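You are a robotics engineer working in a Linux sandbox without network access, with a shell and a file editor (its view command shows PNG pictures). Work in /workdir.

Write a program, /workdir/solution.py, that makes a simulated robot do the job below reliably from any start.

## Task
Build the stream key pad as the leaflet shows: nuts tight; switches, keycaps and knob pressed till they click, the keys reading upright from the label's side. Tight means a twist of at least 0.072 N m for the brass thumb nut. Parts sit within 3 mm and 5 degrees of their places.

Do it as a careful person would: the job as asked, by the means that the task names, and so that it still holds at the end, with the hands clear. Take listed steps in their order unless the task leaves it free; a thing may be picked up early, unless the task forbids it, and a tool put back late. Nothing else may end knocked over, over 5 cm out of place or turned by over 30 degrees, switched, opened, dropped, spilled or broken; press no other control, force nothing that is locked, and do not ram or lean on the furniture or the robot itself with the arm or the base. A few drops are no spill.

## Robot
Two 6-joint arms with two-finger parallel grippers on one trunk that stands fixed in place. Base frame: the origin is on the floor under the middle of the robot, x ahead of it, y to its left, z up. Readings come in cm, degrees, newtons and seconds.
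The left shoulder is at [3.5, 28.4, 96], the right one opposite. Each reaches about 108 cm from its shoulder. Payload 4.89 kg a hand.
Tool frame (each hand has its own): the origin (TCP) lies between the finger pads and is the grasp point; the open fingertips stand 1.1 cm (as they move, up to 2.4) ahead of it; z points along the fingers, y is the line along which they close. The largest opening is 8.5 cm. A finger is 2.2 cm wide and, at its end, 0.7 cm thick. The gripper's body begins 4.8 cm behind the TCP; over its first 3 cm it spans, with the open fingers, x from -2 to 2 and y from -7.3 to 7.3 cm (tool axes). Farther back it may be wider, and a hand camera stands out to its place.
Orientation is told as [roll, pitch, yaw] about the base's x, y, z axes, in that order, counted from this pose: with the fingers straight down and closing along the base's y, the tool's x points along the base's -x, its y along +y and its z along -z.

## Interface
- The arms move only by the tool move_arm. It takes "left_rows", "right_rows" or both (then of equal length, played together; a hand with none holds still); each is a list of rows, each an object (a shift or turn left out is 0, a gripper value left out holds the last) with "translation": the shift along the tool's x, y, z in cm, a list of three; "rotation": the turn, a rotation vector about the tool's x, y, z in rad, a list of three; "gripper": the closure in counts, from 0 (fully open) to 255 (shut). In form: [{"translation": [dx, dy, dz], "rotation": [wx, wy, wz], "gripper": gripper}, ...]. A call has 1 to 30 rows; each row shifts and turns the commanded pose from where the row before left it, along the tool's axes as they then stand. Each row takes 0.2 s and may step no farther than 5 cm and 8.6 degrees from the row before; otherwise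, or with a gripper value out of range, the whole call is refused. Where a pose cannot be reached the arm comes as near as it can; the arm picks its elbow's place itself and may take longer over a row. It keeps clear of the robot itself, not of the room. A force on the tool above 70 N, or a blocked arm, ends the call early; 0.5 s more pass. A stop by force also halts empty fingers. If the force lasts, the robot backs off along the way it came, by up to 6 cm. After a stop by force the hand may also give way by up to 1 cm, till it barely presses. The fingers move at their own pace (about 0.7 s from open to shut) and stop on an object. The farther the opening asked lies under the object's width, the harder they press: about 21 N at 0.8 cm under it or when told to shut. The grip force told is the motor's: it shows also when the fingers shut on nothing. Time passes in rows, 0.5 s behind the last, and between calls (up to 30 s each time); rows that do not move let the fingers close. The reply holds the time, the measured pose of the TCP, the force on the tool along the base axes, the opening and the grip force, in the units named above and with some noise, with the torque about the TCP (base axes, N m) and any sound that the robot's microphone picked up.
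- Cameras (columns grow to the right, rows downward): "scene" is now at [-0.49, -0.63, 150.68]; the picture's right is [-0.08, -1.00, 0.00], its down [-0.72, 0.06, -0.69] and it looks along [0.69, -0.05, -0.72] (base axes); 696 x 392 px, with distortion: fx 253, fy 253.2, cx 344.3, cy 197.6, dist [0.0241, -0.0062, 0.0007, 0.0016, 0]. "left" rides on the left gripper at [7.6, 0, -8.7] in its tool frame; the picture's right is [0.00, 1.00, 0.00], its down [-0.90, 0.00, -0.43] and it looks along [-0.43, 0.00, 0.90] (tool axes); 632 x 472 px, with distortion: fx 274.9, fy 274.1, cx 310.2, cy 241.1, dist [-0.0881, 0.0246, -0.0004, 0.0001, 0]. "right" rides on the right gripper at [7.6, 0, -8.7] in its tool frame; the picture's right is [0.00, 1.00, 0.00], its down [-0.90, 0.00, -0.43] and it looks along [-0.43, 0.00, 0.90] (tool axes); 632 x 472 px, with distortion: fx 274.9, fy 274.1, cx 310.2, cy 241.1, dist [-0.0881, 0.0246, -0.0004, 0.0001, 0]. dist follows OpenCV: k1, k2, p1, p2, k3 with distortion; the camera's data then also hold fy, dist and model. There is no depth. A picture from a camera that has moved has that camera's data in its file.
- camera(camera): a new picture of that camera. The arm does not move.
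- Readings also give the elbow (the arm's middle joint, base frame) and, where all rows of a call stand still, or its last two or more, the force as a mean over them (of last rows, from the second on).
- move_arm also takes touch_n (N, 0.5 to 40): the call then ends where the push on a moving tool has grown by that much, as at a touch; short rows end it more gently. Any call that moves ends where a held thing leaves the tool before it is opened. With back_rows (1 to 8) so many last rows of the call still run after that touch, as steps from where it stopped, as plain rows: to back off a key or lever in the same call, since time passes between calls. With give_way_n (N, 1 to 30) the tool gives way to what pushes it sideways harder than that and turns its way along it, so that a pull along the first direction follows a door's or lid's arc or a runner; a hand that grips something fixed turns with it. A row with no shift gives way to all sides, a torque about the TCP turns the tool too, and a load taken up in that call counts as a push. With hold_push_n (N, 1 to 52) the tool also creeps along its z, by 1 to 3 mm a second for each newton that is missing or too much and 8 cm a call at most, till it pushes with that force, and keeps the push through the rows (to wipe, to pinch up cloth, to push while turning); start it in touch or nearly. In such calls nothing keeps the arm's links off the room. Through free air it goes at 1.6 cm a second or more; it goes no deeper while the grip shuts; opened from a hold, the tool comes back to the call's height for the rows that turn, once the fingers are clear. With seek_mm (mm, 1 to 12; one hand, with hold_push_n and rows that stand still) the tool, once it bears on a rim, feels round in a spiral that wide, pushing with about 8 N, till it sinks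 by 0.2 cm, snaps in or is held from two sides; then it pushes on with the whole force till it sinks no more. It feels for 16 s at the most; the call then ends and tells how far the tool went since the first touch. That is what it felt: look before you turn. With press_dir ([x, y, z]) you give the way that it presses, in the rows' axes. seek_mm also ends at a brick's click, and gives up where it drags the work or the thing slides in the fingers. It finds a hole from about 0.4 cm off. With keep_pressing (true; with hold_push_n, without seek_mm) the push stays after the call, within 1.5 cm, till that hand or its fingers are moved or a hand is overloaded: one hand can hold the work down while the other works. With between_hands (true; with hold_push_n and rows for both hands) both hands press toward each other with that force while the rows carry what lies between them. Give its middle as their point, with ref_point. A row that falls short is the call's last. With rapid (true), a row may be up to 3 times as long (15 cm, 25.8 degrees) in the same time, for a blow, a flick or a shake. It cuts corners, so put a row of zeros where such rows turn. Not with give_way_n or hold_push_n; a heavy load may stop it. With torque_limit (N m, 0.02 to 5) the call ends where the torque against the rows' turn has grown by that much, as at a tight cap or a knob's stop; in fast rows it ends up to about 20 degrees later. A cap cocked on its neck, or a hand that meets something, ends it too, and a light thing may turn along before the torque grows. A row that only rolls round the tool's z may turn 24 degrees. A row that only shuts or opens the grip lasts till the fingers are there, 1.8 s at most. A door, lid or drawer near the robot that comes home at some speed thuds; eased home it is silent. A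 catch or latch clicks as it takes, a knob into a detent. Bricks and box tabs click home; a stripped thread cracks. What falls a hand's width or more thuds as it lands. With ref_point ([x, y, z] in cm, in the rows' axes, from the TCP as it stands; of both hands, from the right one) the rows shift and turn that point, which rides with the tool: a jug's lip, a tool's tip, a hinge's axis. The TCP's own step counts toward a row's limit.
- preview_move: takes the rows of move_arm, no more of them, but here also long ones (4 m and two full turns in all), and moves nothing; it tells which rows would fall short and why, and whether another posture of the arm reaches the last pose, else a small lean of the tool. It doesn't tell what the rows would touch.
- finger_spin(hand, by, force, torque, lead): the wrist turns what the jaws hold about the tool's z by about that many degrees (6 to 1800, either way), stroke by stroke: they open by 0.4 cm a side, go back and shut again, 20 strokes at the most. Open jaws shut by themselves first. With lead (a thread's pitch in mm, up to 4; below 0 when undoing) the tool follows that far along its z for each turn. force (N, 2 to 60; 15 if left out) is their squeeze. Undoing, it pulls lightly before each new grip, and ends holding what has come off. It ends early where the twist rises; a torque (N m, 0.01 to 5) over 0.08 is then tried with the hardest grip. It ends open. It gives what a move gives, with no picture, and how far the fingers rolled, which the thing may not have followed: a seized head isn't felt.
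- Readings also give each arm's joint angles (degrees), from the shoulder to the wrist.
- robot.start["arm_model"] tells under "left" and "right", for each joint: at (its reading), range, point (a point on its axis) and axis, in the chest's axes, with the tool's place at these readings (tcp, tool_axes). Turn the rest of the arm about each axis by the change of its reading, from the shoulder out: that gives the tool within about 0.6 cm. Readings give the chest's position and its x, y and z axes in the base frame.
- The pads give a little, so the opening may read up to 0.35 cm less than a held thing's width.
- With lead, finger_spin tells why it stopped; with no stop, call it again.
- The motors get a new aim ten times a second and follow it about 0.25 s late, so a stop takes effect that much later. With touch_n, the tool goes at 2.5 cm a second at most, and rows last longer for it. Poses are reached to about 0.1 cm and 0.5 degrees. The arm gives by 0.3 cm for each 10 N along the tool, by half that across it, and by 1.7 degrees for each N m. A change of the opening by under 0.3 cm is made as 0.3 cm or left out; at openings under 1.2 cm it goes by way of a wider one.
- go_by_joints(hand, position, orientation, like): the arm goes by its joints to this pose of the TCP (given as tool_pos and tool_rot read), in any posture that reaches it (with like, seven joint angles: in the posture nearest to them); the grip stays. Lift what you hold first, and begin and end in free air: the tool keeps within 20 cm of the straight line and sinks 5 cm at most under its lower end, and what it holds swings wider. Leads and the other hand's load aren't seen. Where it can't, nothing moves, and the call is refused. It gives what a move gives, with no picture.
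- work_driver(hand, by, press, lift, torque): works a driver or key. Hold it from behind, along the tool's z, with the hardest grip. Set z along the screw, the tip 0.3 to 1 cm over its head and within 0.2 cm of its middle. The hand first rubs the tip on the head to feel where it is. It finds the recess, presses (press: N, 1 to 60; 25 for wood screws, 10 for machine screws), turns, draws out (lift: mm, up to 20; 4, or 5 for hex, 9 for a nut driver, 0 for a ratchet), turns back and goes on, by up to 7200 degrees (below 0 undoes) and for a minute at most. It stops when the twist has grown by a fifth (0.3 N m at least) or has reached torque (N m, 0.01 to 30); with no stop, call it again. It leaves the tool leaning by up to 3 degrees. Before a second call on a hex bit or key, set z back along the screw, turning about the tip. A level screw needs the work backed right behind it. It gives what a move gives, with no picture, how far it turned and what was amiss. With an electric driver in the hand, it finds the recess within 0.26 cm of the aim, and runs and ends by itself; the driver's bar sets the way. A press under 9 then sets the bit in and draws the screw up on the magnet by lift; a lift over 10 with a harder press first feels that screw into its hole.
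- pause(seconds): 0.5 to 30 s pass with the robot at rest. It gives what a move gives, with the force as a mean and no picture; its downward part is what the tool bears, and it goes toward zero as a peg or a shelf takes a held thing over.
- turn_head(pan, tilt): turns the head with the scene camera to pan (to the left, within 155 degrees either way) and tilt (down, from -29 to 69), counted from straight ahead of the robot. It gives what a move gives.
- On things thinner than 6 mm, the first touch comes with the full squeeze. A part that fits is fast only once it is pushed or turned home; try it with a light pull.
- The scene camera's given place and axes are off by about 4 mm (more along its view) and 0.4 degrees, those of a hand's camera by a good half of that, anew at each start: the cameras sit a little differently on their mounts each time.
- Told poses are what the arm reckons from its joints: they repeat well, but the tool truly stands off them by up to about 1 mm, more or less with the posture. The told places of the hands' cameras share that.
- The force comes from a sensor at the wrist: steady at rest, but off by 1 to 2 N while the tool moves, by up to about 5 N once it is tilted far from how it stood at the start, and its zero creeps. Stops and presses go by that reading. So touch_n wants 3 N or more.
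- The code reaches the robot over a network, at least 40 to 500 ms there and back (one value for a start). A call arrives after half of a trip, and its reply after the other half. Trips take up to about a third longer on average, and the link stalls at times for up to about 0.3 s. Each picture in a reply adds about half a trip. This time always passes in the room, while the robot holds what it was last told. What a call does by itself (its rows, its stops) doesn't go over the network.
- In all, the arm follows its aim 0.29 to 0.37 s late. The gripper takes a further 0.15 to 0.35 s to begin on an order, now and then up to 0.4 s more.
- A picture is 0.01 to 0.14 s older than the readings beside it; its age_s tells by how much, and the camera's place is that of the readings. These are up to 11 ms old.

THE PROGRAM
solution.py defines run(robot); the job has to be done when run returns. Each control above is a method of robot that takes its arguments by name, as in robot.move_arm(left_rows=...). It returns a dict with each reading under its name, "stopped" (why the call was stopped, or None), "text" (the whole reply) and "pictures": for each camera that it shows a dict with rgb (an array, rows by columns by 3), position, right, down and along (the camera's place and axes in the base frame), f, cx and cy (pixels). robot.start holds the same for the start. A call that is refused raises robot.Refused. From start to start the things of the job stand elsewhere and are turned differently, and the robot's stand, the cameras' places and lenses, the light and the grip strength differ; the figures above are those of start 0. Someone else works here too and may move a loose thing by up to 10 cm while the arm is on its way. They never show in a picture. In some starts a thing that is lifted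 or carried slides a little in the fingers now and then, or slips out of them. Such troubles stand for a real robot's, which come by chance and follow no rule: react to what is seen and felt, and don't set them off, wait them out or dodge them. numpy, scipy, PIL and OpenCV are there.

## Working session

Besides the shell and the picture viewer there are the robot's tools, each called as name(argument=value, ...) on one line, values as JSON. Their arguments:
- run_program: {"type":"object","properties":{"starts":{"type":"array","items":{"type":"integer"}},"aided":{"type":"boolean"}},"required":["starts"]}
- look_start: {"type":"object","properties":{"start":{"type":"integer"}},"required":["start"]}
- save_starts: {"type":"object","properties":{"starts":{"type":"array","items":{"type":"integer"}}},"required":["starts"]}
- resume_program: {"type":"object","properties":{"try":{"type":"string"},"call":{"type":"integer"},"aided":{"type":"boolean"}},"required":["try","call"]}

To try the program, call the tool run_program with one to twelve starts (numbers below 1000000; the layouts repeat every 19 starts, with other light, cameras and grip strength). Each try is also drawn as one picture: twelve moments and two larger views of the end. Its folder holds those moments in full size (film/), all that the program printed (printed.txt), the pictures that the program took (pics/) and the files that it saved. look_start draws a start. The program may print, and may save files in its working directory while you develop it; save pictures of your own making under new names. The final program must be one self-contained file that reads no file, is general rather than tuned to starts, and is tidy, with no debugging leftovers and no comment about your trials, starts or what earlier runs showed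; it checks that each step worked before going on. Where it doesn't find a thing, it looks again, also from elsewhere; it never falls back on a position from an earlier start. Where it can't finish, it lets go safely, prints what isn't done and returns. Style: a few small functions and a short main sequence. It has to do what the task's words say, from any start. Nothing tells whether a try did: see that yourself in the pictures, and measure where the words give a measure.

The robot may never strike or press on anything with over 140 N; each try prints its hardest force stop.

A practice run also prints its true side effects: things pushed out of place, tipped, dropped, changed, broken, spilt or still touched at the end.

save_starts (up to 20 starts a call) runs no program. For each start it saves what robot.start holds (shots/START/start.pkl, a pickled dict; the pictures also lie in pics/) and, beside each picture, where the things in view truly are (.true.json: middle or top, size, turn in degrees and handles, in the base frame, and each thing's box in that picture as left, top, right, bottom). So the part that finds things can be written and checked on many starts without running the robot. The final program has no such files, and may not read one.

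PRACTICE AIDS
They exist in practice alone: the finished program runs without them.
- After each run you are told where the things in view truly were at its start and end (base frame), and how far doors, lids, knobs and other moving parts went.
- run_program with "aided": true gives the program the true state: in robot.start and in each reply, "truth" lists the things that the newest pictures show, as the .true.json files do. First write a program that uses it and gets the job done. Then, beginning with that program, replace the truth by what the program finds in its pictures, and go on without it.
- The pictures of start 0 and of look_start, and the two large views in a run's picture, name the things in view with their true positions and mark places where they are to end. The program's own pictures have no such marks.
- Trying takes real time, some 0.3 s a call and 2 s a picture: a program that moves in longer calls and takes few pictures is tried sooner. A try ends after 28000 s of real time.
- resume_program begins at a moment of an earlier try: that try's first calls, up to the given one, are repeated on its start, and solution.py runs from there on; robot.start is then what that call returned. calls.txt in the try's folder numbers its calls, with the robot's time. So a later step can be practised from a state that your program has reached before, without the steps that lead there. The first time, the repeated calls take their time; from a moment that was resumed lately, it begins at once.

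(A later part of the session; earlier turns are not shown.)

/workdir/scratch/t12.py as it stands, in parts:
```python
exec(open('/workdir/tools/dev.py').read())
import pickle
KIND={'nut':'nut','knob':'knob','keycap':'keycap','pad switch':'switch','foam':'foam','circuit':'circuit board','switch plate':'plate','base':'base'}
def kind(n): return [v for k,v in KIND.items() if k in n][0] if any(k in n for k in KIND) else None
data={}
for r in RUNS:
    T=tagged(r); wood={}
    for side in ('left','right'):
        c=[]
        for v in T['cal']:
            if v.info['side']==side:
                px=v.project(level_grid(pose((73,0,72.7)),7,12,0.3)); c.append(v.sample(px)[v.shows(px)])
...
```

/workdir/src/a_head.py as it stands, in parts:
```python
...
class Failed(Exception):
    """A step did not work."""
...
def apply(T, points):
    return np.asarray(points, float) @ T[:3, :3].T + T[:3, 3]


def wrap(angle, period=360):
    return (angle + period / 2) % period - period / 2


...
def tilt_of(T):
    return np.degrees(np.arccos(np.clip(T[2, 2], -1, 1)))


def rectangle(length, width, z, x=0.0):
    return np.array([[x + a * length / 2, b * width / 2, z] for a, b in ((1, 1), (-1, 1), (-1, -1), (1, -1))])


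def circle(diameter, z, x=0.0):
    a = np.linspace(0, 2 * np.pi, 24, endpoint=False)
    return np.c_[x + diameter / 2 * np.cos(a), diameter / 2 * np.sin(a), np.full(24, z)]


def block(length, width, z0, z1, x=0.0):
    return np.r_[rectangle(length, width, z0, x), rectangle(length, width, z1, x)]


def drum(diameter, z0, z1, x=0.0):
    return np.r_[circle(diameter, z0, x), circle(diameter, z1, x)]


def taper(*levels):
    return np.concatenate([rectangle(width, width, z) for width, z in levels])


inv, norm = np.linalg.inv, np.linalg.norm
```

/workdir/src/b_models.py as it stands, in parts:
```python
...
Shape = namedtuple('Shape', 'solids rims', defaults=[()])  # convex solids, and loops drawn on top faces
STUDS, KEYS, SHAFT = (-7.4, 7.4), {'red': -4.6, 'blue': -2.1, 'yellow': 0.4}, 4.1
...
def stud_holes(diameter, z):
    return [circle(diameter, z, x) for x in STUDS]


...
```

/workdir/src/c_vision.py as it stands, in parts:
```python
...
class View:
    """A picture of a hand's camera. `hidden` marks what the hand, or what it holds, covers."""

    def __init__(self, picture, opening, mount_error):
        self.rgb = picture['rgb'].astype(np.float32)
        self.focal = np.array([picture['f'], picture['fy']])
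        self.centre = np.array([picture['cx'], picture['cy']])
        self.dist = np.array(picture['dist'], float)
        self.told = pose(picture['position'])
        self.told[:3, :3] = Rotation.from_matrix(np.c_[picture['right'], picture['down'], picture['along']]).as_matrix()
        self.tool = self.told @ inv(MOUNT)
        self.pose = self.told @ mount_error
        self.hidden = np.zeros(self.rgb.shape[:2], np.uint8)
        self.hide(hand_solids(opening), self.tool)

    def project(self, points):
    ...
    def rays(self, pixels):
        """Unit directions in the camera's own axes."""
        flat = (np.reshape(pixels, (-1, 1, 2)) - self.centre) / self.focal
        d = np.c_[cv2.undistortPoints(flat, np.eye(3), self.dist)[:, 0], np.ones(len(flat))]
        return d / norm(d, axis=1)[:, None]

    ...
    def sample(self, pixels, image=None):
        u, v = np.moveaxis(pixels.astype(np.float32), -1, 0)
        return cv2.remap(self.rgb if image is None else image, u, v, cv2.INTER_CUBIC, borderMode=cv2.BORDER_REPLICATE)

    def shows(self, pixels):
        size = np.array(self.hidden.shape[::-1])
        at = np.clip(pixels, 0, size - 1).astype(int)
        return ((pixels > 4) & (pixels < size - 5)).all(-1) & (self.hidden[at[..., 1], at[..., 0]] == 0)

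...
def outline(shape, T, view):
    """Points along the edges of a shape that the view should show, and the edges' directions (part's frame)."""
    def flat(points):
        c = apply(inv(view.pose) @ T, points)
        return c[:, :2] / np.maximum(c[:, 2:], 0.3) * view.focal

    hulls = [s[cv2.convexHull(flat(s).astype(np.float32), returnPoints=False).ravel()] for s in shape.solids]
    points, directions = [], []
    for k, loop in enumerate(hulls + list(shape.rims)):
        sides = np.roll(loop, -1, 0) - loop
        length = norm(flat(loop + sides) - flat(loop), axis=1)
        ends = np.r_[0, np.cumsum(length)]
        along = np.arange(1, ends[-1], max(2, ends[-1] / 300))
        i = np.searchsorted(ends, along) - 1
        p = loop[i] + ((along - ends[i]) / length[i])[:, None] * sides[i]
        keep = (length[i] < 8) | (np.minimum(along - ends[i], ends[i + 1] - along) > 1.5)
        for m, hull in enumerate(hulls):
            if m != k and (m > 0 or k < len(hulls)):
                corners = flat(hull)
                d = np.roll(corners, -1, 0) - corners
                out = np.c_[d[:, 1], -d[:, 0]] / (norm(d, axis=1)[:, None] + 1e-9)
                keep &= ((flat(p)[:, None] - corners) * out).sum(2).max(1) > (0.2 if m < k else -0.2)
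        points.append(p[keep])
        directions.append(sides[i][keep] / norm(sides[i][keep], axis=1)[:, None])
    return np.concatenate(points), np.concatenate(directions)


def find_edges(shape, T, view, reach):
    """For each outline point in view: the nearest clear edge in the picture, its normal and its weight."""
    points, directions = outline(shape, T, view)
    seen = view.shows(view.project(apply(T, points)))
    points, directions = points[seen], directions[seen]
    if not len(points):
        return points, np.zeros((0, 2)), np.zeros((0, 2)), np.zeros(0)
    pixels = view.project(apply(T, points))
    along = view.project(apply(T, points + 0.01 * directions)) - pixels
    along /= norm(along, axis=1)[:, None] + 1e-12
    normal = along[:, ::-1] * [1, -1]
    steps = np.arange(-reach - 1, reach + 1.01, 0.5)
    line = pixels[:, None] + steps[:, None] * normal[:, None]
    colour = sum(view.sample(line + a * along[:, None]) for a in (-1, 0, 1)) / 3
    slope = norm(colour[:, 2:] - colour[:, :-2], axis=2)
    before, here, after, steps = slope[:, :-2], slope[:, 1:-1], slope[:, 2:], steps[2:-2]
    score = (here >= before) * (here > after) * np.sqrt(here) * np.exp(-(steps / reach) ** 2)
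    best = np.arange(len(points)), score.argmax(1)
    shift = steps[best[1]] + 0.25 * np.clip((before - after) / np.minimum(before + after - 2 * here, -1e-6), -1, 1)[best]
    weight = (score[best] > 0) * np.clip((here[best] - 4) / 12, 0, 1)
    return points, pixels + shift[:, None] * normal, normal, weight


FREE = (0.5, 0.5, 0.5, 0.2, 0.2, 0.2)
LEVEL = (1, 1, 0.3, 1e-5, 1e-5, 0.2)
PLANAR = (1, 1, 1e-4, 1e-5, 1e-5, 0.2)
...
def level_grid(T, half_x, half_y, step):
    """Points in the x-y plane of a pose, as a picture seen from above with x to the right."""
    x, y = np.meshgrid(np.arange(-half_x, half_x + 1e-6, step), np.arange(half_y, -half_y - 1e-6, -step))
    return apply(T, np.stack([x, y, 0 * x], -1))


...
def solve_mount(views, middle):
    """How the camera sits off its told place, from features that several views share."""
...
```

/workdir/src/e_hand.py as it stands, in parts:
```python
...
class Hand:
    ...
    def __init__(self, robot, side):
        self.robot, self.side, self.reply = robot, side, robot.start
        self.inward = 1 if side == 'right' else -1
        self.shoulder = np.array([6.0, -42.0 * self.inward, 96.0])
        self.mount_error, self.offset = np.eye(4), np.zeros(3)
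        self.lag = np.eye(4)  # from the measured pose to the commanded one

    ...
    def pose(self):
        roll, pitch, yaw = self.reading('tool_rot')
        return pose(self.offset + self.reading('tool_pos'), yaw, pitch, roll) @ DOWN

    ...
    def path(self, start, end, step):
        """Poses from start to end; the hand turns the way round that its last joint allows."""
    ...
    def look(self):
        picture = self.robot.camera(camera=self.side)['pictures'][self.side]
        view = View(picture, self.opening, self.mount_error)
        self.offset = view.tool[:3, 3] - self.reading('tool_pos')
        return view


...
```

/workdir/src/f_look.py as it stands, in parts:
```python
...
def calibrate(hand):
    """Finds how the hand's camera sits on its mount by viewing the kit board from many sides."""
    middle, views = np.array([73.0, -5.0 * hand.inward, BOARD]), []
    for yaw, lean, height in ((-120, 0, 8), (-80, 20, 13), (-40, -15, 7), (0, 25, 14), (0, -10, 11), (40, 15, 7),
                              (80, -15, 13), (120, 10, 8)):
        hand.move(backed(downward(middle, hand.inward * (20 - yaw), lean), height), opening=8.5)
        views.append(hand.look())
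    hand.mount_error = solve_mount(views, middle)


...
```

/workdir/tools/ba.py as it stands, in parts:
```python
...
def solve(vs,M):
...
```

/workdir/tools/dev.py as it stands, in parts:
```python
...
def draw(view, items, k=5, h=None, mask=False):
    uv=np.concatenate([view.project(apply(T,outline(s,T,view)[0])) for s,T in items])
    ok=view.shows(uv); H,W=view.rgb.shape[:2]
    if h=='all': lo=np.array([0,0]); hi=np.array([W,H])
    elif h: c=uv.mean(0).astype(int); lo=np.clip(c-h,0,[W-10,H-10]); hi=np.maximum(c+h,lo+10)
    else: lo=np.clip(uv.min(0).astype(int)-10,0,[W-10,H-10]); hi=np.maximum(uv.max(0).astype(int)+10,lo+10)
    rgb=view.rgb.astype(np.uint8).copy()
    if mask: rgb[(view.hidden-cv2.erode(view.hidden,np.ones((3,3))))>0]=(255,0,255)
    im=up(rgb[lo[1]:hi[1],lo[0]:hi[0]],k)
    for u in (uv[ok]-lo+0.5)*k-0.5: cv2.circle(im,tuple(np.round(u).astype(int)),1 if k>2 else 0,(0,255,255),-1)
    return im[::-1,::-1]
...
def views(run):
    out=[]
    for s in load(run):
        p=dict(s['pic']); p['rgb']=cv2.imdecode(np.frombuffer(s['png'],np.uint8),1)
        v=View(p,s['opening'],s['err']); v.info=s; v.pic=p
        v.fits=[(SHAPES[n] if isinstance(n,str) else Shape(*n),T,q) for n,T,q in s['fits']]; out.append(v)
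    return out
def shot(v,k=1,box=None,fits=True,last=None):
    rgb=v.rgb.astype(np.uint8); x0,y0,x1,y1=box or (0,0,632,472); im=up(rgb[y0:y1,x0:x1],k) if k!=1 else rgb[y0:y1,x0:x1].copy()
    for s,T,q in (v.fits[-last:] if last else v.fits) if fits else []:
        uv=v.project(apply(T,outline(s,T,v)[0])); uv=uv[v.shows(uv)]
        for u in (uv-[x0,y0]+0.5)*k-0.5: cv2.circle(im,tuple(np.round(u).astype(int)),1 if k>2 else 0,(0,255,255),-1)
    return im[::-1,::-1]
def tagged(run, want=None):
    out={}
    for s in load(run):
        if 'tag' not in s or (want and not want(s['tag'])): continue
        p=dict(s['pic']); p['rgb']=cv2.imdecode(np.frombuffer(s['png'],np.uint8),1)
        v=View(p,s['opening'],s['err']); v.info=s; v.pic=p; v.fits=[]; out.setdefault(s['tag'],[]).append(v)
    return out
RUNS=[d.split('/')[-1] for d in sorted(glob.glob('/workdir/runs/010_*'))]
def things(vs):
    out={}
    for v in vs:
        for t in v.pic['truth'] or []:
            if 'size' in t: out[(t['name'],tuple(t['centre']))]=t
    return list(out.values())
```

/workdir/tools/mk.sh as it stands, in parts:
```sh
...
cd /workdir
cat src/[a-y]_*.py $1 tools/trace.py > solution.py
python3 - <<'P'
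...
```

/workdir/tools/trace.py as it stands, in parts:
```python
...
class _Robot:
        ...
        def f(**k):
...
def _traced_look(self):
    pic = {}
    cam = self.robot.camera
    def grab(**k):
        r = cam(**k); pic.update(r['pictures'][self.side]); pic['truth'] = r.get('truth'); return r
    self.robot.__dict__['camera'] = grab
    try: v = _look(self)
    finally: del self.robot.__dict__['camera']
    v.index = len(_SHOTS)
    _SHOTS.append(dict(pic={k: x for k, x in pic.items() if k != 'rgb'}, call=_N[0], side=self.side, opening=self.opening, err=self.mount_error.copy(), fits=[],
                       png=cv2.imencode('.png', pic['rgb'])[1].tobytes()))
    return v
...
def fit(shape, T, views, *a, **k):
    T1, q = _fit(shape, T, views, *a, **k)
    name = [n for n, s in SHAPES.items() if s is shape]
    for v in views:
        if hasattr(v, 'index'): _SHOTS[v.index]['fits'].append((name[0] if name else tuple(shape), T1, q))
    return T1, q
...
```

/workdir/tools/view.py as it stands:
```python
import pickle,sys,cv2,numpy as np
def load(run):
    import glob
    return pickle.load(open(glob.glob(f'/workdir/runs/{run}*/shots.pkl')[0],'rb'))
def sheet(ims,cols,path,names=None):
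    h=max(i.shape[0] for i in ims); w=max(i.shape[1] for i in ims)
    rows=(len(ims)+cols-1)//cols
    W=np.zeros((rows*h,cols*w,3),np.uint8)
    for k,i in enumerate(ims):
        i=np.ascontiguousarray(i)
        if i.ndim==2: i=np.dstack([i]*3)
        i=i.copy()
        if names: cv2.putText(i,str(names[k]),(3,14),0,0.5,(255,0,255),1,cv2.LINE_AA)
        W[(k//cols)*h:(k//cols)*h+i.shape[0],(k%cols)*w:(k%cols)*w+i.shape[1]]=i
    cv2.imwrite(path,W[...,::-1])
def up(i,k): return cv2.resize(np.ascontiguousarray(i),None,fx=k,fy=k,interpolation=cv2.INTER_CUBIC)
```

```bash
cd /workdir && python3 - <<'P'
s=open('src/c_vision.py').read()
s=s.replace("""    def __init__(self, picture, opening, mount_error):
        self.rgb = picture['rgb'].astype(np.float32)
""","""    def __init__(self, picture, opening, mount_error, gain):
        self.rgb = (picture['rgb'] * gain).astype(np.float32)
""")
a=s.index("    hulls = [s[cv2.convexHull"); b=s.index("def find_edges")
s=s[:a]+'''    loops = [s[cv2.convexHull(flat(s).astype(np.float32), returnPoints=False).ravel()] for s in shape.solids] + list(shape.rims)
    levels = [(s[:, 2].min() + s[:, 2].max()) / 2 for s in (*shape.solids, *shape.rims)]
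    eye = (inv(T) @ view.pose)[2, 3]
    points, directions = [], []
    for loop, level in zip(loops, levels):
        sides = np.roll(loop, -1, 0) - loop
        length = norm(flat(loop + sides) - flat(loop), axis=1)
        ends = np.r_[0, np.cumsum(length)]
        along = np.arange(1, ends[-1], max(2, ends[-1] / 300))
        i = np.searchsorted(ends, along) - 1
        p = loop[i] + ((along - ends[i]) / length[i])[:, None] * sides[i]
        keep = (length[i] < 8) | (np.minimum(along - ends[i], ends[i + 1] - along) > 1.5)
        for cover, cover_level in zip(loops[:len(shape.solids)], levels):
            if (cover_level - level) * (eye - level) > 0:
                corners = flat(cover)
                d = np.roll(corners, -1, 0) - corners
                out = np.c_[d[:, 1], -d[:, 0]] / (norm(d, axis=1)[:, None] + 1e-9)
                keep &= ((flat(p)[:, None] - corners) * out).sum(2).max(1) > 0.3
        points.append(p[keep])
        directions.append(sides[i][keep] / norm(sides[i][keep], axis=1)[:, None])
    return np.concatenate(points), np.concatenate(directions)


'''+s[b:]
open('src/c_vision.py','w').write(s)
s=open('src/e_hand.py').read()
s=s.replace("self.mount_error, self.offset = np.eye(4), np.zeros(3)","self.mount_error, self.gain, self.offset = np.eye(4), np.ones(3), np.zeros(3)")
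s=s.replace("View(picture, self.opening, self.mount_error)","View(picture, self.opening, self.mount_error, self.gain)")
open('src/e_hand.py','w').write(s)
s=open('src/f_look.py').read()
s=s.replace("""    hand.mount_error = solve_mount(views, middle)
""","""    hand.mount_error, hand.gain = solve_mount(views, middle), white_balance(views, middle)
""")
open('src/f_look.py','w').write(s)
s=open('tools/trace.py').read()
s=s.replace("err=self.mount_error.copy(),","err=self.mount_error.copy(), gain=self.gain.copy(),")
open('tools/trace.py','w').write(s)
s=open('tools/dev.py').read()
s=s.replace("v=View(p,s['opening'],s['err']); v.info=s; v.pic=p\n","v=View(p,s['opening'],s['err'],s.get('gain',1)); v.info=s; v.pic=p\n")
s=s.replace("v=View(p,s['opening'],s['err']); v.info=s; v.pic=p; v.fits=[]","v=View(p,s['opening'],s['err'],GAIN.get((run,s['side']),1)); v.info=s; v.pic=p; v.fits=[]")
s=s.replace("def tagged(","import pickle,os\nGAIN=pickle.load(open('/workdir/scratch/gain.pkl','rb')) if os.path.exists('/workdir/scratch/gain.pkl') else {}\ndef tagged(")
s=s.replace("view.rgb.astype(np.uint8)","view.rgb.clip(0,255).astype(np.uint8)").replace("v.rgb.astype(np.uint8)","v.rgb.clip(0,255).astype(np.uint8)")
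s+='''
KIND={'nut':'nut','knob':'knob','keycap':'keycap','pad switch':'switch','foam':'foam','circuit':'circuit board','switch plate':'plate','base':'base'}
def kind(n): return [v for k,v in KIND.items() if k in n][0] if any(k in n for k in KIND) else None
def truth_for(tag,vs):
    name=tag if 'nut' not in tag else 'brass thumb nut'
    aim=np.mean([v.tool[:3,3]+v.tool[:3,2]*(73.3-v.tool[2,3])/v.tool[2,2] for v in vs],0)
    return min([t for t in things(vs) if t['name']==name],key=lambda t:norm(np.array(t['centre'])-aim)),aim
def tpose(t): return pose((*t['centre'][:2],t['foot_top_z'][0]),t['yaw'])
'''
open('tools/dev.py','w').write(s)
s=open('src/c_vision.py').read()
s+='''

def white_balance(views, middle):
    """The gains that give the kit board's wood its known colour, and so turn the white table grey at 200."""
    pixels = [view.project(level_grid(pose(middle), 7, 10, 0.3)) for view in views]
    return (178, 155, 124) / np.median(np.concatenate([v.sample(p)[v.shows(p)] for v, p in zip(views, pixels)]), 0)
'''
open('src/c_vision.py','w').write(s)
P
cat > scratch/t14.py <<'E'
exec(open('/workdir/tools/dev.py').read())
G={}; GAIN.clear()
for r in RUNS:
    T=tagged(r,lambda t:t=='cal')
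    for side,sg in (('left',1),('right',-1)): G[r,side]=white_balance([v for v in T['cal'] if v.info['side']==side],(73,5*sg,72.7))
pickle.dump(G,open('scratch/gain.pkl','wb'))
E
python3 scratch/t14.py; cat > scratch/t15.py <<'E'
exec(open('/workdir/tools/dev.py').read())
ims=[]
for r in (RUNS[0],RUNS[4],RUNS[6]):
    vs=tagged(r,lambda t:'base' in t)['stream pad base']; t,_=truth_for('stream pad base',vs)
    for v in vs:
        uv=v.project(apply(tpose(t),block(17.2,5.6,0,3))); lo=np.maximum(uv.min(0).astype(int)-8,0); hi=uv.max(0).astype(int)+8
        ims.append(cv2.resize(up((255*(v.rgb.clip(0,255)/255)**0.6).astype(np.uint8)[lo[1]:hi[1],lo[0]:hi[0]][::-1,::-1],1),None,fx=1.4,fy=1.4)[:420,:520])
sheet(ims,3,'scratch/a.png')
E
python3 scratch/t15.py
```

```text
(no output)
```

View /workdir/scratch/a.png

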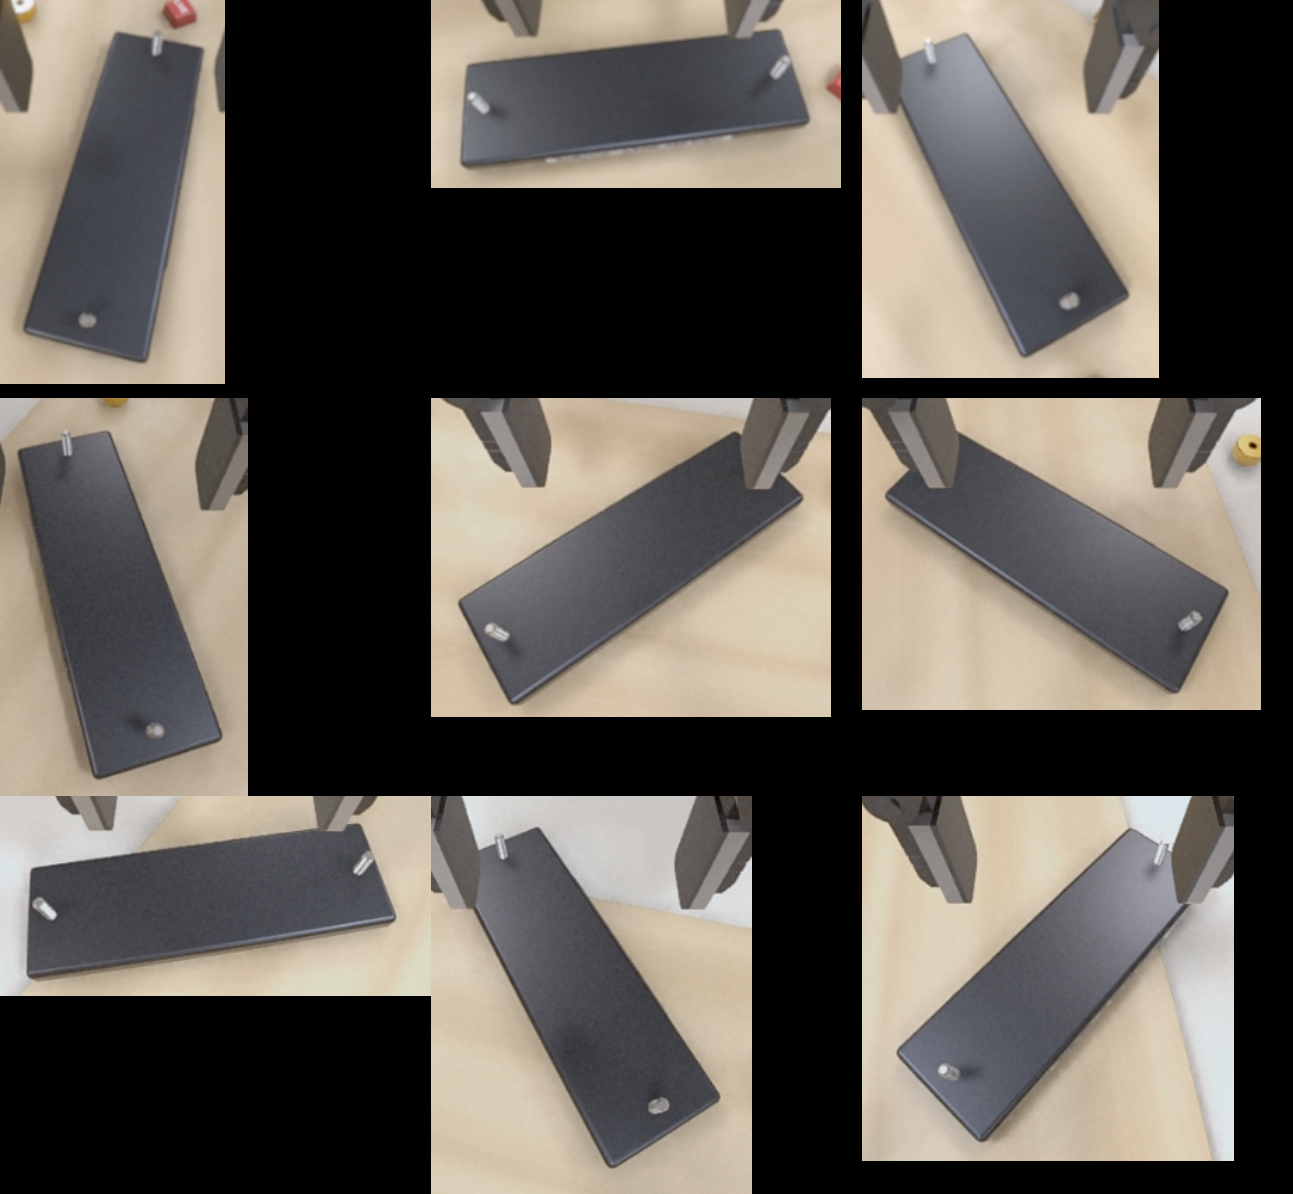

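```bash
cd /workdir && cat > scratch/tune.py <<'E'
exec(open('/workdir/tools/dev.py').read())
def rbox(L,W,z0,z1,c): return np.r_[block(L,W-2*c,z0+c,z1-c),block(L-2*c,W,z0+c,z1-c),block(L-2*c,W-2*c,z0,z1)]
M={
'base':(lambda L,W,z0,z1,c,d,top:Shape([rbox(L,W,z0,z1,c)]+[drum(d,z1,top,x) for x in STUDS]),[17.2,5.6,0.2,1.4,0.1,0.46,3.0]),
'foam':(lambda L,W,h,d:Shape([block(L,W,0,h)],stud_holes(d,h)),[16.8,4.76,0.4,0.63]),
'circuit board':(lambda L,W,e,eh,d,top,hole:Shape([block(L,W,0,0.16),block(e,e,0.16,eh,SHAFT),drum(d,eh,top,SHAFT)],stud_holes(hole,0.16)),[16.8,4.8,1.2,0.76,0.6,1.85,0.65]),
'nut':(lambda D,z0,z1,d,top,hole:Shape([np.r_[drum(D,z0,z1),drum(d,z0-0.06,top)],drum(1.25,0,z0-0.06)],[circle(hole,top)]),[1.81,0.4,1.13,1.69,1.19,0.45]),
'knob':(lambda D,z1,d,top,r:Shape([np.r_[drum(D,0,z1),circle(d,top)]],[circle(r,top+0.001)]),[2.15,1.42,1.98,1.59,1.9]),
'keycap':(lambda a,b,z,c,top:Shape([taper((a,0),(b,z),(c,top))]),[1.76,1.54,0.87,1.44,0.93]),
'switch':(lambda a,z0,b,z1,c,z2,s,top,lo,f:Shape([taper((a,z0),(b,z1),(c,z2)),taper((s,z2),(s,top)),taper((1.13,0),(lo,0.13),(lo,0.5)),taper((f,0.5),(f,z0))]),[1.48,0.56,1.36,0.98,1.16,1.13,0.32,1.5,1.36,1.55]),
}
k=sys.argv[1]; make,p=M[k]; p=np.array(p); inst=[]
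for r in RUNS:
    for tag,vs in tagged(r,lambda t:kind(t)==k).items():
        t,_=truth_for(tag,vs)
        if t['tilt']==0 and len(inst)<24 and (k not in('keycap','switch') or (len(inst)+int(r[-2:]))%3!=0 or 1): inst.append([tpose(t),vs,tpose(t)])
def refit(sl):
    for i in inst: i[0],q=fit(make(*p),i[0],i[1],sl,(4,3,2,1.5))
def score(p):
    s=make(*p); tot=n=0
    for T,vs,_ in inst:
        for v in vs:
            pts,found,nr,w=find_edges(s,T,v,2); m=((v.project(apply(T,pts))-found)*nr).sum(1); tot+=(w*np.exp(-(m/0.6)**2)).sum(); n+=len(w)
    return tot/n
yaw=1e-5 if k in('nut','knob') else .2
def report(name):
    e=np.array([np.r_[(F:=fit(make(*p),T,vs,(1,1,1,.2,.2,yaw),(4,3,2,1.5)))[0][:3,3]-T0[:3,3],tilt_of(F[0]),F[1]] for T,vs,T0 in inst]); print(k,name,'mean',e.mean(0),'sd',e.std(0))
refit((1,1,.1,1e-5,1e-5,yaw)); report('before')
for step in (0.04,0.02,0.01):
    best=score(p)
    for j in range(len(p)):
        for sg in (1,-1):
            for _ in range(4):
                q=p.copy(); q[j]+=sg*step; s=score(q)
                if s>best: best,p=s,q
                else: break
    for i in inst: i[0][2,3]=i[2][2,3]
    refit((1,1,.001,1e-5,1e-5,yaw))
print(k,p,round(best,3)); report('after')
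E
(for k in base foam 'circuit board' knob; do python3 scratch/tune.py "$k"; done) > scratch/o1 & (for k in nut keycap switch; do python3 scratch/tune.py $k; done) > scratch/o2; wait; cat scratch/o1 scratch/o2
```

```text
base before mean [ 0.024 -0.025 -0.099  1.495  0.693] sd [0.077 0.095 0.08  1.187 0.112]
base [17.17  5.53  0.26  1.4   0.14  0.45  3.02] 0.578
base after mean [ 0.018 -0.026 -0.01   0.592  0.789] sd [0.076 0.095 0.077 0.468 0.076]
foam before mean [ 0.007 -0.049  0.012  1.49   0.843] sd [0.048 0.073 0.06  1.075 0.062]
foam [16.76  4.76  0.4   0.6 ] 0.697
foam after mean [ 0.002 -0.046  0.041  1.916  0.86 ] sd [0.047 0.072 0.062 0.993 0.065]
circuit board before mean [ 0.013 -0.048 -0.035  1.279  0.848] sd [0.04  0.056 0.041 0.4   0.064]
circuit board [16.76  4.76  1.15  0.8   0.59  1.76  0.63] 0.693
circuit board after mean [ 0.003 -0.047 -0.003  0.473  0.885] sd [0.039 0.055 0.038 0.23  0.054]
knob before mean [-0.039  0.005  0.166  1.138  0.849] sd [0.121 0.127 0.071 0.431 0.048]
knob [2.13 1.54 2.02 1.68 1.82] 0.633
knob after mean [-0.008  0.008  0.049  0.993  0.939] sd [0.123 0.128 0.043 0.523 0.061]
nut before mean [-0.073  0.024  0.108  1.389  0.843] sd [0.107 0.114 0.053 0.95  0.049]
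nut [1.85 0.48 1.2  1.69 1.29 0.53] 0.684
nut after mean [-0.07   0.031  0.008  0.918  0.913] sd [0.099 0.112 0.051 0.543 0.043]
keycap before mean [-0.058  0.037  0.112  1.512  0.968] sd [0.109 0.09  0.061 0.903 0.031]
keycap [1.72 1.58 0.89 1.44 0.93] 0.679
keycap after mean [-0.062  0.036  0.048  1.573  0.955] sd [0.111 0.091 0.064 0.949 0.036]
switch before mean [-0.05   0.008  0.123  2.161  0.773] sd [0.111 0.112 0.056 0.971 0.052]
switch [1.35 0.56 1.48 0.94 1.23 1.2  0.34 1.55 1.31 1.57] 0.645
switch after mean [-0.042  0.012  0.03   1.948  0.85 ] sd [0.109 0.12  0.043 1.218 0.045]
```

```bash
cd /workdir && cat > src/b_models.py <<'E'


# ---------------------------------------------------------------- the kit and the hand

TABLE, BOARD = 72.0, 72.7
STUDS, KEYS, SHAFT = (-7.4, 7.4), {'red': -4.6, 'blue': -2.1, 'yellow': 0.4}, 4.1
BASE_TOP, PLATE_TOP, STUD_TOP = 1.4, 2.45, 3.0

Shape = namedtuple('Shape', 'solids rims', defaults=[()])  # convex solids, and loops drawn on top faces
Part = namedtuple('Part', 'kind colour seat')  # the seat is its pose on the finished pad


def stud_holes(diameter, z):
    return [circle(diameter, z, x) for x in STUDS]


SHAPES = {
    'kit board': Shape([block(60, 30, -0.7, 0)]),
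    'base': Shape([np.r_[block(17.17, 5.27, 0.4, 1.26), block(16.89, 5.55, 0.4, 1.26), block(16.89, 5.27, 0.26, BASE_TOP)]]
                  + [drum(0.45, BASE_TOP, STUD_TOP, x) for x in STUDS]),
    'foam': Shape([block(16.76, 4.76, 0, 0.4)], stud_holes(0.6, 0.4)),
    'circuit board': Shape([block(16.76, 4.76, 0, 0.16), block(1.15, 1.15, 0.16, 0.8, SHAFT), drum(0.6, 0.8, 1.8, SHAFT)],
                           stud_holes(0.63, 0.16)),
    'plate': Shape([block(16.8, 4.8, 0, 0.5)], stud_holes(0.59, 0.5) + [circle(1.8, 0.5, SHAFT)]
                   + [rectangle(1.41, 1.41, 0.5, x) for x in KEYS.values()]),
    'nut': Shape([np.r_[drum(1.85, 0.47, 1.18), drum(1.69, 0.41, 1.27)], drum(1.25, 0, 0.41)], [circle(0.52, 1.27)]),
    'switch': Shape([taper((1.36, 0.56), (1.48, 0.7), (1.48, 0.95), (1.22, 1.18)), taper((0.34, 1.18), (0.34, 1.53)),
                     taper((1.13, 0), (1.34, 0.13), (1.34, 0.5)), taper((1.56, 0.5), (1.56, 0.56))]),
    'keycap': Shape([taper((1.73, 0), (1.57, 0.87), (1.44, 0.95))]),
    'knob': Shape([np.r_[drum(2.14, 0, 1.52), circle(2.02, 1.66)]], [circle(1.82, 1.66)]),
}
SYMMETRY = {'base': 360, 'foam': 180, 'circuit board': 360, 'plate': 360, 'nut': 0, 'switch': 90, 'keycap': 360, 'knob': 0}

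BASE = Part('base', 'dark', pose())
LAYERS = [Part('foam', 'pink', pose((0, 0, BASE_TOP))), Part('circuit board', 'green', pose((0, 0, 1.77))),
          Part('plate', 'grey', pose((0, 0, 1.95)))]
NUTS = [Part('nut', 'brass', pose((x, 0, PLATE_TOP))) for x in STUDS]
SWITCHES = [Part('switch', colour, pose((x, 0, 1.96))) for colour, x in KEYS.items()]
KEYCAPS = [Part('keycap', colour, pose((x, 0, 3.12))) for colour, x in KEYS.items()]
KNOB = Part('knob', 'dark', pose((SHAFT, 0, 2.85)))

DOWN = pose(pitch=180)
MOUNT = np.array([[0, -0.9028, -0.4301, 7.562], [1, 0, 0, 0], [0, -0.4301, 0.9028, -8.717], [0, 0, 0, 1]])


def corners(kind):
    return np.concatenate(SHAPES[kind].solids)


def is_long(part):
    return np.ptp(corners(part.kind)[:, 0]) > 10


def fingertip(opening):
    """How far the fingertips stand ahead of the TCP."""
    return np.sqrt(5.715 ** 2 - (opening / 2 - 0.55) ** 2) - 3.305


def hand_solids(opening):
    """Pads, links and body of a gripper, in its tool frame."""
    y, z = opening / 2, fingertip(opening)
    pad = [(1.1, y, z), (1.1, y + 0.75, z), (1.1, y, z - 3.8), (1.1, y + 1.4, z - 2.6), (1.1, y + 1.4, z - 3.8)]
    link = [(1.95, y + 0.2, z - 4.3), (1.95, y + 0.9, z - 3.5), (1.4, y + 3.1, z - 4.5), (1.4, y + 3.6, z - 5.5),
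            (1.95, 0.5, -8.0), (1.0, 5.0 + y / 2, -7.5)]
    solids = [np.array([(a * px, side * py, pz) for px, py, pz in part for a in (1, -1)])
              for part in (pad, link) for side in (1, -1)]
    return solids + [np.r_[block(4.0, 4.0, -8.0, -5.2), block(6.5, 7.5, -8.0, -7.0)]]
E
cat > src/d_find.py <<'E'


# ---------------------------------------------------------------- finding things in pictures

COLOURS = {  # ranges of hue (degrees), saturation and brightness
    'red': ((-12, 16), (0.46, 1), (40, 999)), 'pink': ((-28, -2), (0.2, 0.5), (100, 999)),
    'blue': ((205, 240), (0.36, 1), (50, 999)), 'green': ((100, 170), (0.18, 1), (40, 999)),
    'yellow': ((36, 62), (0.5, 1), (50, 999)), 'brass': ((24, 46), (0.5, 1), (25, 999)),
    'wood': ((24, 46), (0.17, 0.46), (80, 999)), 'grey': ((-60, 300), (0, 0.16), (80, 999)),
    'dark': ((-60, 300), (0, 0.46), (1, 88)),
}
CELL = 0.2
GRID = level_grid(pose((81, -4, 0)), 33, 48, CELL)


def hsv(rgb):
    h, s, v = cv2.split(cv2.cvtColor(np.maximum(rgb, 0).astype(np.float32), cv2.COLOR_RGB2HSV))
    return (h + 60) % 360 - 60, s, v


def coloured(rgb, colour):
    return np.all([(low <= c) & (c <= high) for c, (low, high) in zip(hsv(rgb), COLOURS[colour])], 0)


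def mosaic(views, z):
    """The table from above: for each cell the median colour that the views show at height z, or black."""
    points, layers = GRID + (0, 0, z), []
    for view in views:
        pixels = view.project(points)
        seen = view.shows(pixels) & (norm((points - view.pose[:3, 3])[..., :2], axis=2) < 1.4 * (view.pose[2, 3] - z))
        layers.append(np.where(seen[..., None], view.sample(pixels), np.nan))
    layers = np.sort(layers, 0)
    count = np.isfinite(layers).sum(0)
    middle = [np.take_along_axis(layers, k[None], 0)[0] for k in ((count - 1) // 2, count // 2)]
    return np.where(count > 1, np.mean(middle, 0), 0)


def footprint(points, margin=0.0):
    """The cells of the grid under some points' convex hull."""
    cells = (np.asarray(points)[:, :2] - GRID[0, 0, :2]) / (CELL, -CELL)
    mask = cv2.fillConvexPoly(np.zeros(GRID.shape[:2], np.uint8), cv2.convexHull(cells.round().astype(np.int32)), 1)
    return cv2.distanceTransform(1 - mask, cv2.DIST_L2, 3) * CELL <= margin


def patches(mask):
    """The connected patches of a mask, largest first, each as its rows and columns."""
    count, labels = cv2.connectedComponents(mask.astype(np.uint8))
    order = np.argsort(-np.bincount(labels.ravel())[1:]) + 1
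    return [np.nonzero(labels == k) for k in order[:40]]


def find_board(picture, views):
    wood = cv2.morphologyEx(coloured(picture, 'wood').astype(np.uint8), cv2.MORPH_OPEN, np.ones((5, 5)))
    cells = max(patches(wood), key=lambda cells: (GRID[cells][:, 0] > 66).sum())
    centre, size, yaw = cv2.minAreaRect(GRID[cells][:, :2].astype(np.float32))
    T, share = fit(SHAPES['kit board'], pose((*centre, BOARD), wrap(yaw, 90) - 90), views, PLANAR)
    if share < 0.25:
        raise Failed('the kit board is not in view')
    return T


def find_strip(mask):
    """The pose of the strip as large as a layer that best matches a mask, and how well (1 at best)."""
    x, y = np.meshgrid(np.arange(-50, 51) * CELL, np.arange(50, -51, -1) * CELL)
    best = -1, None
    for yaw in range(0, 180, 3):
        u, v, _ = np.abs(apply(pose(yaw=-yaw), np.stack([x, y, 0 * x], -1))).transpose(2, 0, 1)
        inside, beside = (u < 8.4) & (v < 2.3), (u < 8.4) & (v > 2.9) & (v < 4.1)
        score = cv2.filter2D(mask.astype(np.float32), -1, inside / inside.sum() - beside / beside.sum())
        best = max(best, (score.max(), pose(GRID.reshape(-1, 3)[score.argmax()], yaw)), key=lambda b: b[0])
    return best[1], best[0]


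def fit_long(kind, T, views):
    """The pose of the base or a layer from a rough one that may be turned end for end."""
    fits = [fit(SHAPES[kind], fit(SHAPES[kind], T @ pose(yaw=yaw), views, LEVEL, (12, 9, 6))[0], views, FREE)
            for yaw in (0, 180)]
    return max(fits, key=lambda f: f[1])


class Silhouette:
    """Where a small part's colours show in a view: 1 for its own colour, 2 for a switch's black half."""

    def __init__(self, part, view, at):
        self.view, centre = view, view.project(at)
        reach = int(2.4 * view.focal[0] / norm(view.pose[:3, 3] - at))
        self.corner = centre.round() - reach
        pixels = self.corner + np.dstack(np.meshgrid(*2 * [np.arange(2 * reach + 1)]))
        rgb = cv2.GaussianBlur(view.sample(pixels), (0, 0), 0.7)
        labels = coloured(rgb, part.colour) * 1
        if part.kind == 'switch':
            labels[coloured(rgb, 'dark') & (labels == 0)] = 2
        whole = cv2.morphologyEx(((labels > 0) & view.shows(pixels)).astype(np.uint8), cv2.MORPH_CLOSE, np.ones((3, 3)))
        found = [np.c_[p[::-1]] for p in patches(whole) if len(p[0]) > 0.02 * reach ** 2]
        self.labels = np.zeros_like(whole)
        if found:
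            nearest = max(found, key=lambda p: np.exp(-(norm(p - reach, axis=1) / (0.4 * reach)) ** 2).sum())
            cv2.fillConvexPoly(self.labels, cv2.convexHull(nearest.astype(np.int32)), 1)
            if part.kind == 'switch':
                self.labels *= labels.astype(np.uint8)

    def ray(self):
        middle = self.corner + np.mean(np.nonzero(self.labels), 1)[::-1]
        return self.view.pose[:3, 3], self.view.pose[:3, :3] @ self.view.rays(middle)[0]

    def overlap(self, kind, T):
        drawn, eye = np.zeros_like(self.labels), (inv(T) @ self.view.pose)[2, 3]
        for k, solid in sorted(enumerate(SHAPES[kind].solids), key=lambda s: -abs(s[1][:, 2].mean() - eye)):
            pixels = (self.view.project(apply(T, solid)) - self.corner) * 8
            cv2.fillConvexPoly(drawn, cv2.convexHull(pixels.astype(np.int32)), 1 + k // 2, shift=3)
        return np.count_nonzero(drawn & self.labels) / np.count_nonzero(drawn | self.labels)


def orientations(kind):
    """Ways that a small part may be turned, about 15 degrees apart."""
    k = np.arange(160)
    ups = zip(np.degrees(np.arccos(1 - k / 79.5)), 137.5 * k)
    spins = range(0, 90, 15) if SYMMETRY[kind] else [0]
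    return [pose(yaw=way, pitch=tilt) @ pose(yaw=spin) for tilt, way in ups for spin in spins]


def fit_small(part, at, views):
    """The pose of a small part near a place, however it lies, and how well it matches (1 at best)."""
    marks = [m for m in (Silhouette(part, view, at) for view in views) if m.labels.any()]
    if len(marks) < 2:
        return pose(at), 0.0
    across = [(np.eye(3) - np.outer(d, d), eye) for eye, d in (m.ray() for m in marks)]
    centre = np.linalg.solve(sum(a for a, _ in across), sum(a @ eye for a, eye in across))
    middle = pose((0, 0, -0.47 * corners(part.kind)[:, 2].max()))

    def overlap(T):
        return np.mean([m.overlap(part.kind, T) for m in marks])

    guesses = sorted((pose(centre) @ R @ middle for R in orientations(part.kind)), key=overlap, reverse=True)
    guesses = guesses[:8] + [next(T for T in guesses if low <= tilt_of(T) < high) for low, high in ((0, 5), (70, 110), (160, 181))]
    slack = FREE[:5] + (FREE[5] if SYMMETRY[part.kind] else 1e-5,)
    fits = [fit(SHAPES[part.kind], T, views, slack, (4, 4, 3, 3, 2, 1.5)) for T in guesses]
    return max(((T, (share + overlap(T)) / 2) for T, share in fits), key=lambda f: f[1])
E
cat > scratch/t16.py <<'E'
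exec(open('/workdir/tools/dev.py').read())
PART=lambda tag:Part(kind(tag),{'nut':'brass','knob':'dark'}.get(kind(tag),tag.split()[0]),None)
for r in RUNS[int(sys.argv[1])::2]:
    out=[]
    for tag,vs in tagged(r,lambda t:kind(t) in('nut','knob','keycap','switch')).items():
        t,aim=truth_for(tag,vs); p=PART(tag); t0=time.time()
        T,q=fit_small(p,aim,vs); dt=time.time()-t0
        other={'switch':[Part('keycap',p.colour,0)]+[Part('nut','brass',0)]*(p.colour=='yellow'),'keycap':[Part('switch',p.colour,0)]+[Part('nut','brass',0)]*(p.colour=='yellow'),'nut':[Part('keycap','yellow',0),Part('switch','yellow',0)],'knob':[Part('switch','red',0)]}[p.kind]
        qo=max(fit_small(o,aim,vs)[1] for o in other)
        c=apply(T,(0,0,t['size'][2]/2)); e=norm(c-t['centre'])
        flag=e>0.3 or abs(tilt_of(T)-t['tilt'])>4.5 or q<0.8 or qo>q-0.12
        out.append(f"{p.colour[0]}{p.kind[:2]} {q:.2f}/{qo:.2f}"+(f" [e{e:.2f} t{tilt_of(T):.0f}/{t['tilt']}]" if flag or t['tilt'] else ''))
    print(r[-2:],' '.join(out),f'{dt:.1f}s')
E
export OMP_NUM_THREADS=1 OPENBLAS_NUM_THREADS=1; python3 scratch/t16.py 0 > scratch/o1 & python3 scratch/t16.py 1 > scratch/o2; wait; cat scratch/o1 scratch/o2
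```

```text
21 rsw 0.58/0.46 [e0.44 t130/100] bke 0.89/0.59 yke 0.93/0.63 bnu 0.80/0.54 [e0.07 t45/46] bsw 0.85/0.67 ysw 0.89/0.69 rke 0.97/0.56 bnu 0.96/0.60 dkn 0.90/0.48 [e0.14 t177/0] 0.4s
27 ysw 0.85/0.68 yke 0.95/0.66 bsw 0.76/0.63 [e0.16 t6/0] rsw 0.84/0.64 bke 0.88/0.56 [e0.26 t40/37] rke 0.96/0.54 bnu 0.91/0.58 bnu 0.93/0.59 dkn 0.80/0.42 [e0.22 t1/0] 0.3s
30 bke 0.93/0.60 bsw 0.84/0.63 ysw 0.89/0.67 yke 0.93/0.66 rsw 0.77/0.37 [e0.19 t102/100] rke 0.97/0.51 bnu 0.94/0.57 dkn 0.91/0.37 bnu 0.81/0.53 0.4s
32 bke 0.92/0.56 ysw 0.87/0.66 rke 0.98/0.57 yke 0.91/0.66 rsw 0.83/0.68 bsw 0.83/0.64 bnu 0.86/0.62 dkn 0.94/0.39 [e0.22 t179/0] bnu 0.85/0.65 [e0.16 t45/47] 0.4s
35 ysw 0.87/0.70 bke 0.92/0.57 rsw 0.84/0.73 [e0.20 t3/0] yke 0.93/0.70 bsw 0.84/0.68 rke 0.96/0.56 bnu 0.97/0.62 dkn 0.94/0.43 bnu 0.95/0.65 0.4s
23 rke 0.90/0.51 bke 0.92/0.56 [e0.06 t18/17] bsw 0.82/0.65 rsw 0.79/0.67 [e0.12 t3/0] ysw 0.83/0.67 yke 0.93/0.68 bnu 0.80/0.59 dkn 0.75/0.42 [e0.15 t165/23] bnu 0.83/0.60 0.4s
29 yke 0.92/0.64 bsw 0.58/0.54 [e0.26 t29/0] rke 0.96/0.56 bke 0.91/0.59 bnu 0.81/0.57 [e0.12 t48/48] ysw 0.84/0.68 rsw 0.86/0.67 bnu 0.88/0.56 dkn 0.85/0.41 [e0.17 t176/0] 0.3s
31 yke 0.87/0.65 [e0.21 t28/28] bsw 0.85/0.63 bke 0.91/0.55 ysw 0.88/0.70 rke 0.97/0.50 [e0.16 t5/0] rsw 0.86/0.69 bnu 0.91/0.55 dkn 0.82/0.41 bnu 0.78/0.57 [e0.19 t1/0] 0.4s
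34 rsw 0.80/0.26 [e0.25 t140/140] yke 0.92/0.67 rke 0.96/0.52 bsw 0.82/0.62 ysw 0.85/0.66 bke 0.92/0.53 bnu 0.91/0.57 bnu 0.92/0.57 dkn 0.91/0.38 [e0.22 t178/0] 0.3s
36 yke 0.94/0.64 bnu 0.73/0.49 [e0.07 t2/0] rsw 0.85/0.70 ysw 0.87/0.68 bke 0.93/0.56 bsw 0.84/0.63 rke 0.98/0.52 bnu 0.83/0.59 [e0.17 t15/17] dkn 0.92/0.41 [e0.12 t179/0] 0.3s
```

```bash
cd /workdir && cat > scratch/t17.py <<'E'
exec(open('/workdir/tools/dev.py').read())
PART=lambda tag:Part(kind(tag),{'nut':'brass','knob':'dark'}.get(kind(tag),tag.split()[0]),None)
ims=[];names=[]
for a in sys.argv[1:]:
    r,w=a.split(':')
    for tag,vs in tagged('010_start'+r,lambda t:w in t).items():
        t,aim=truth_for(tag,vs); p=PART(tag); T,q=fit_small(p,aim,vs); row=[]
        for v in vs:
            m=Silhouette(p,v,aim); n=m.labels.shape[0]; px=m.corner+np.dstack(np.meshgrid(np.arange(n),np.arange(n)))
            im=cv2.resize(v.sample(px).clip(0,255).astype(np.uint8),(240,240),interpolation=cv2.INTER_CUBIC); k=240/n
            lab=cv2.resize(m.labels,(240,240),interpolation=cv2.INTER_NEAREST); e=lab!=cv2.erode(lab,np.ones((3,3))); im[e]=(255,0,255)
            for u in (v.project(apply(T,outline(SHAPES[p.kind],T,v)[0]))-m.corner+.5)*k: cv2.circle(im,tuple(u.astype(int)),1,(0,255,255),-1)
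            row.append(im[::-1,::-1])
        ims.append(np.hstack(row)); names.append(f'{a} {q:.2f} t{tilt_of(T):.0f}')
sheet(ims,2,'scratch/a.png',names)
E
python3 scratch/t17.py '21:red pad sw' '29:blue pad sw' '27:blue pad sw' '23:knob' '36:nut' '30:red pad sw' '27:knob'
```

```text
(no output)
```

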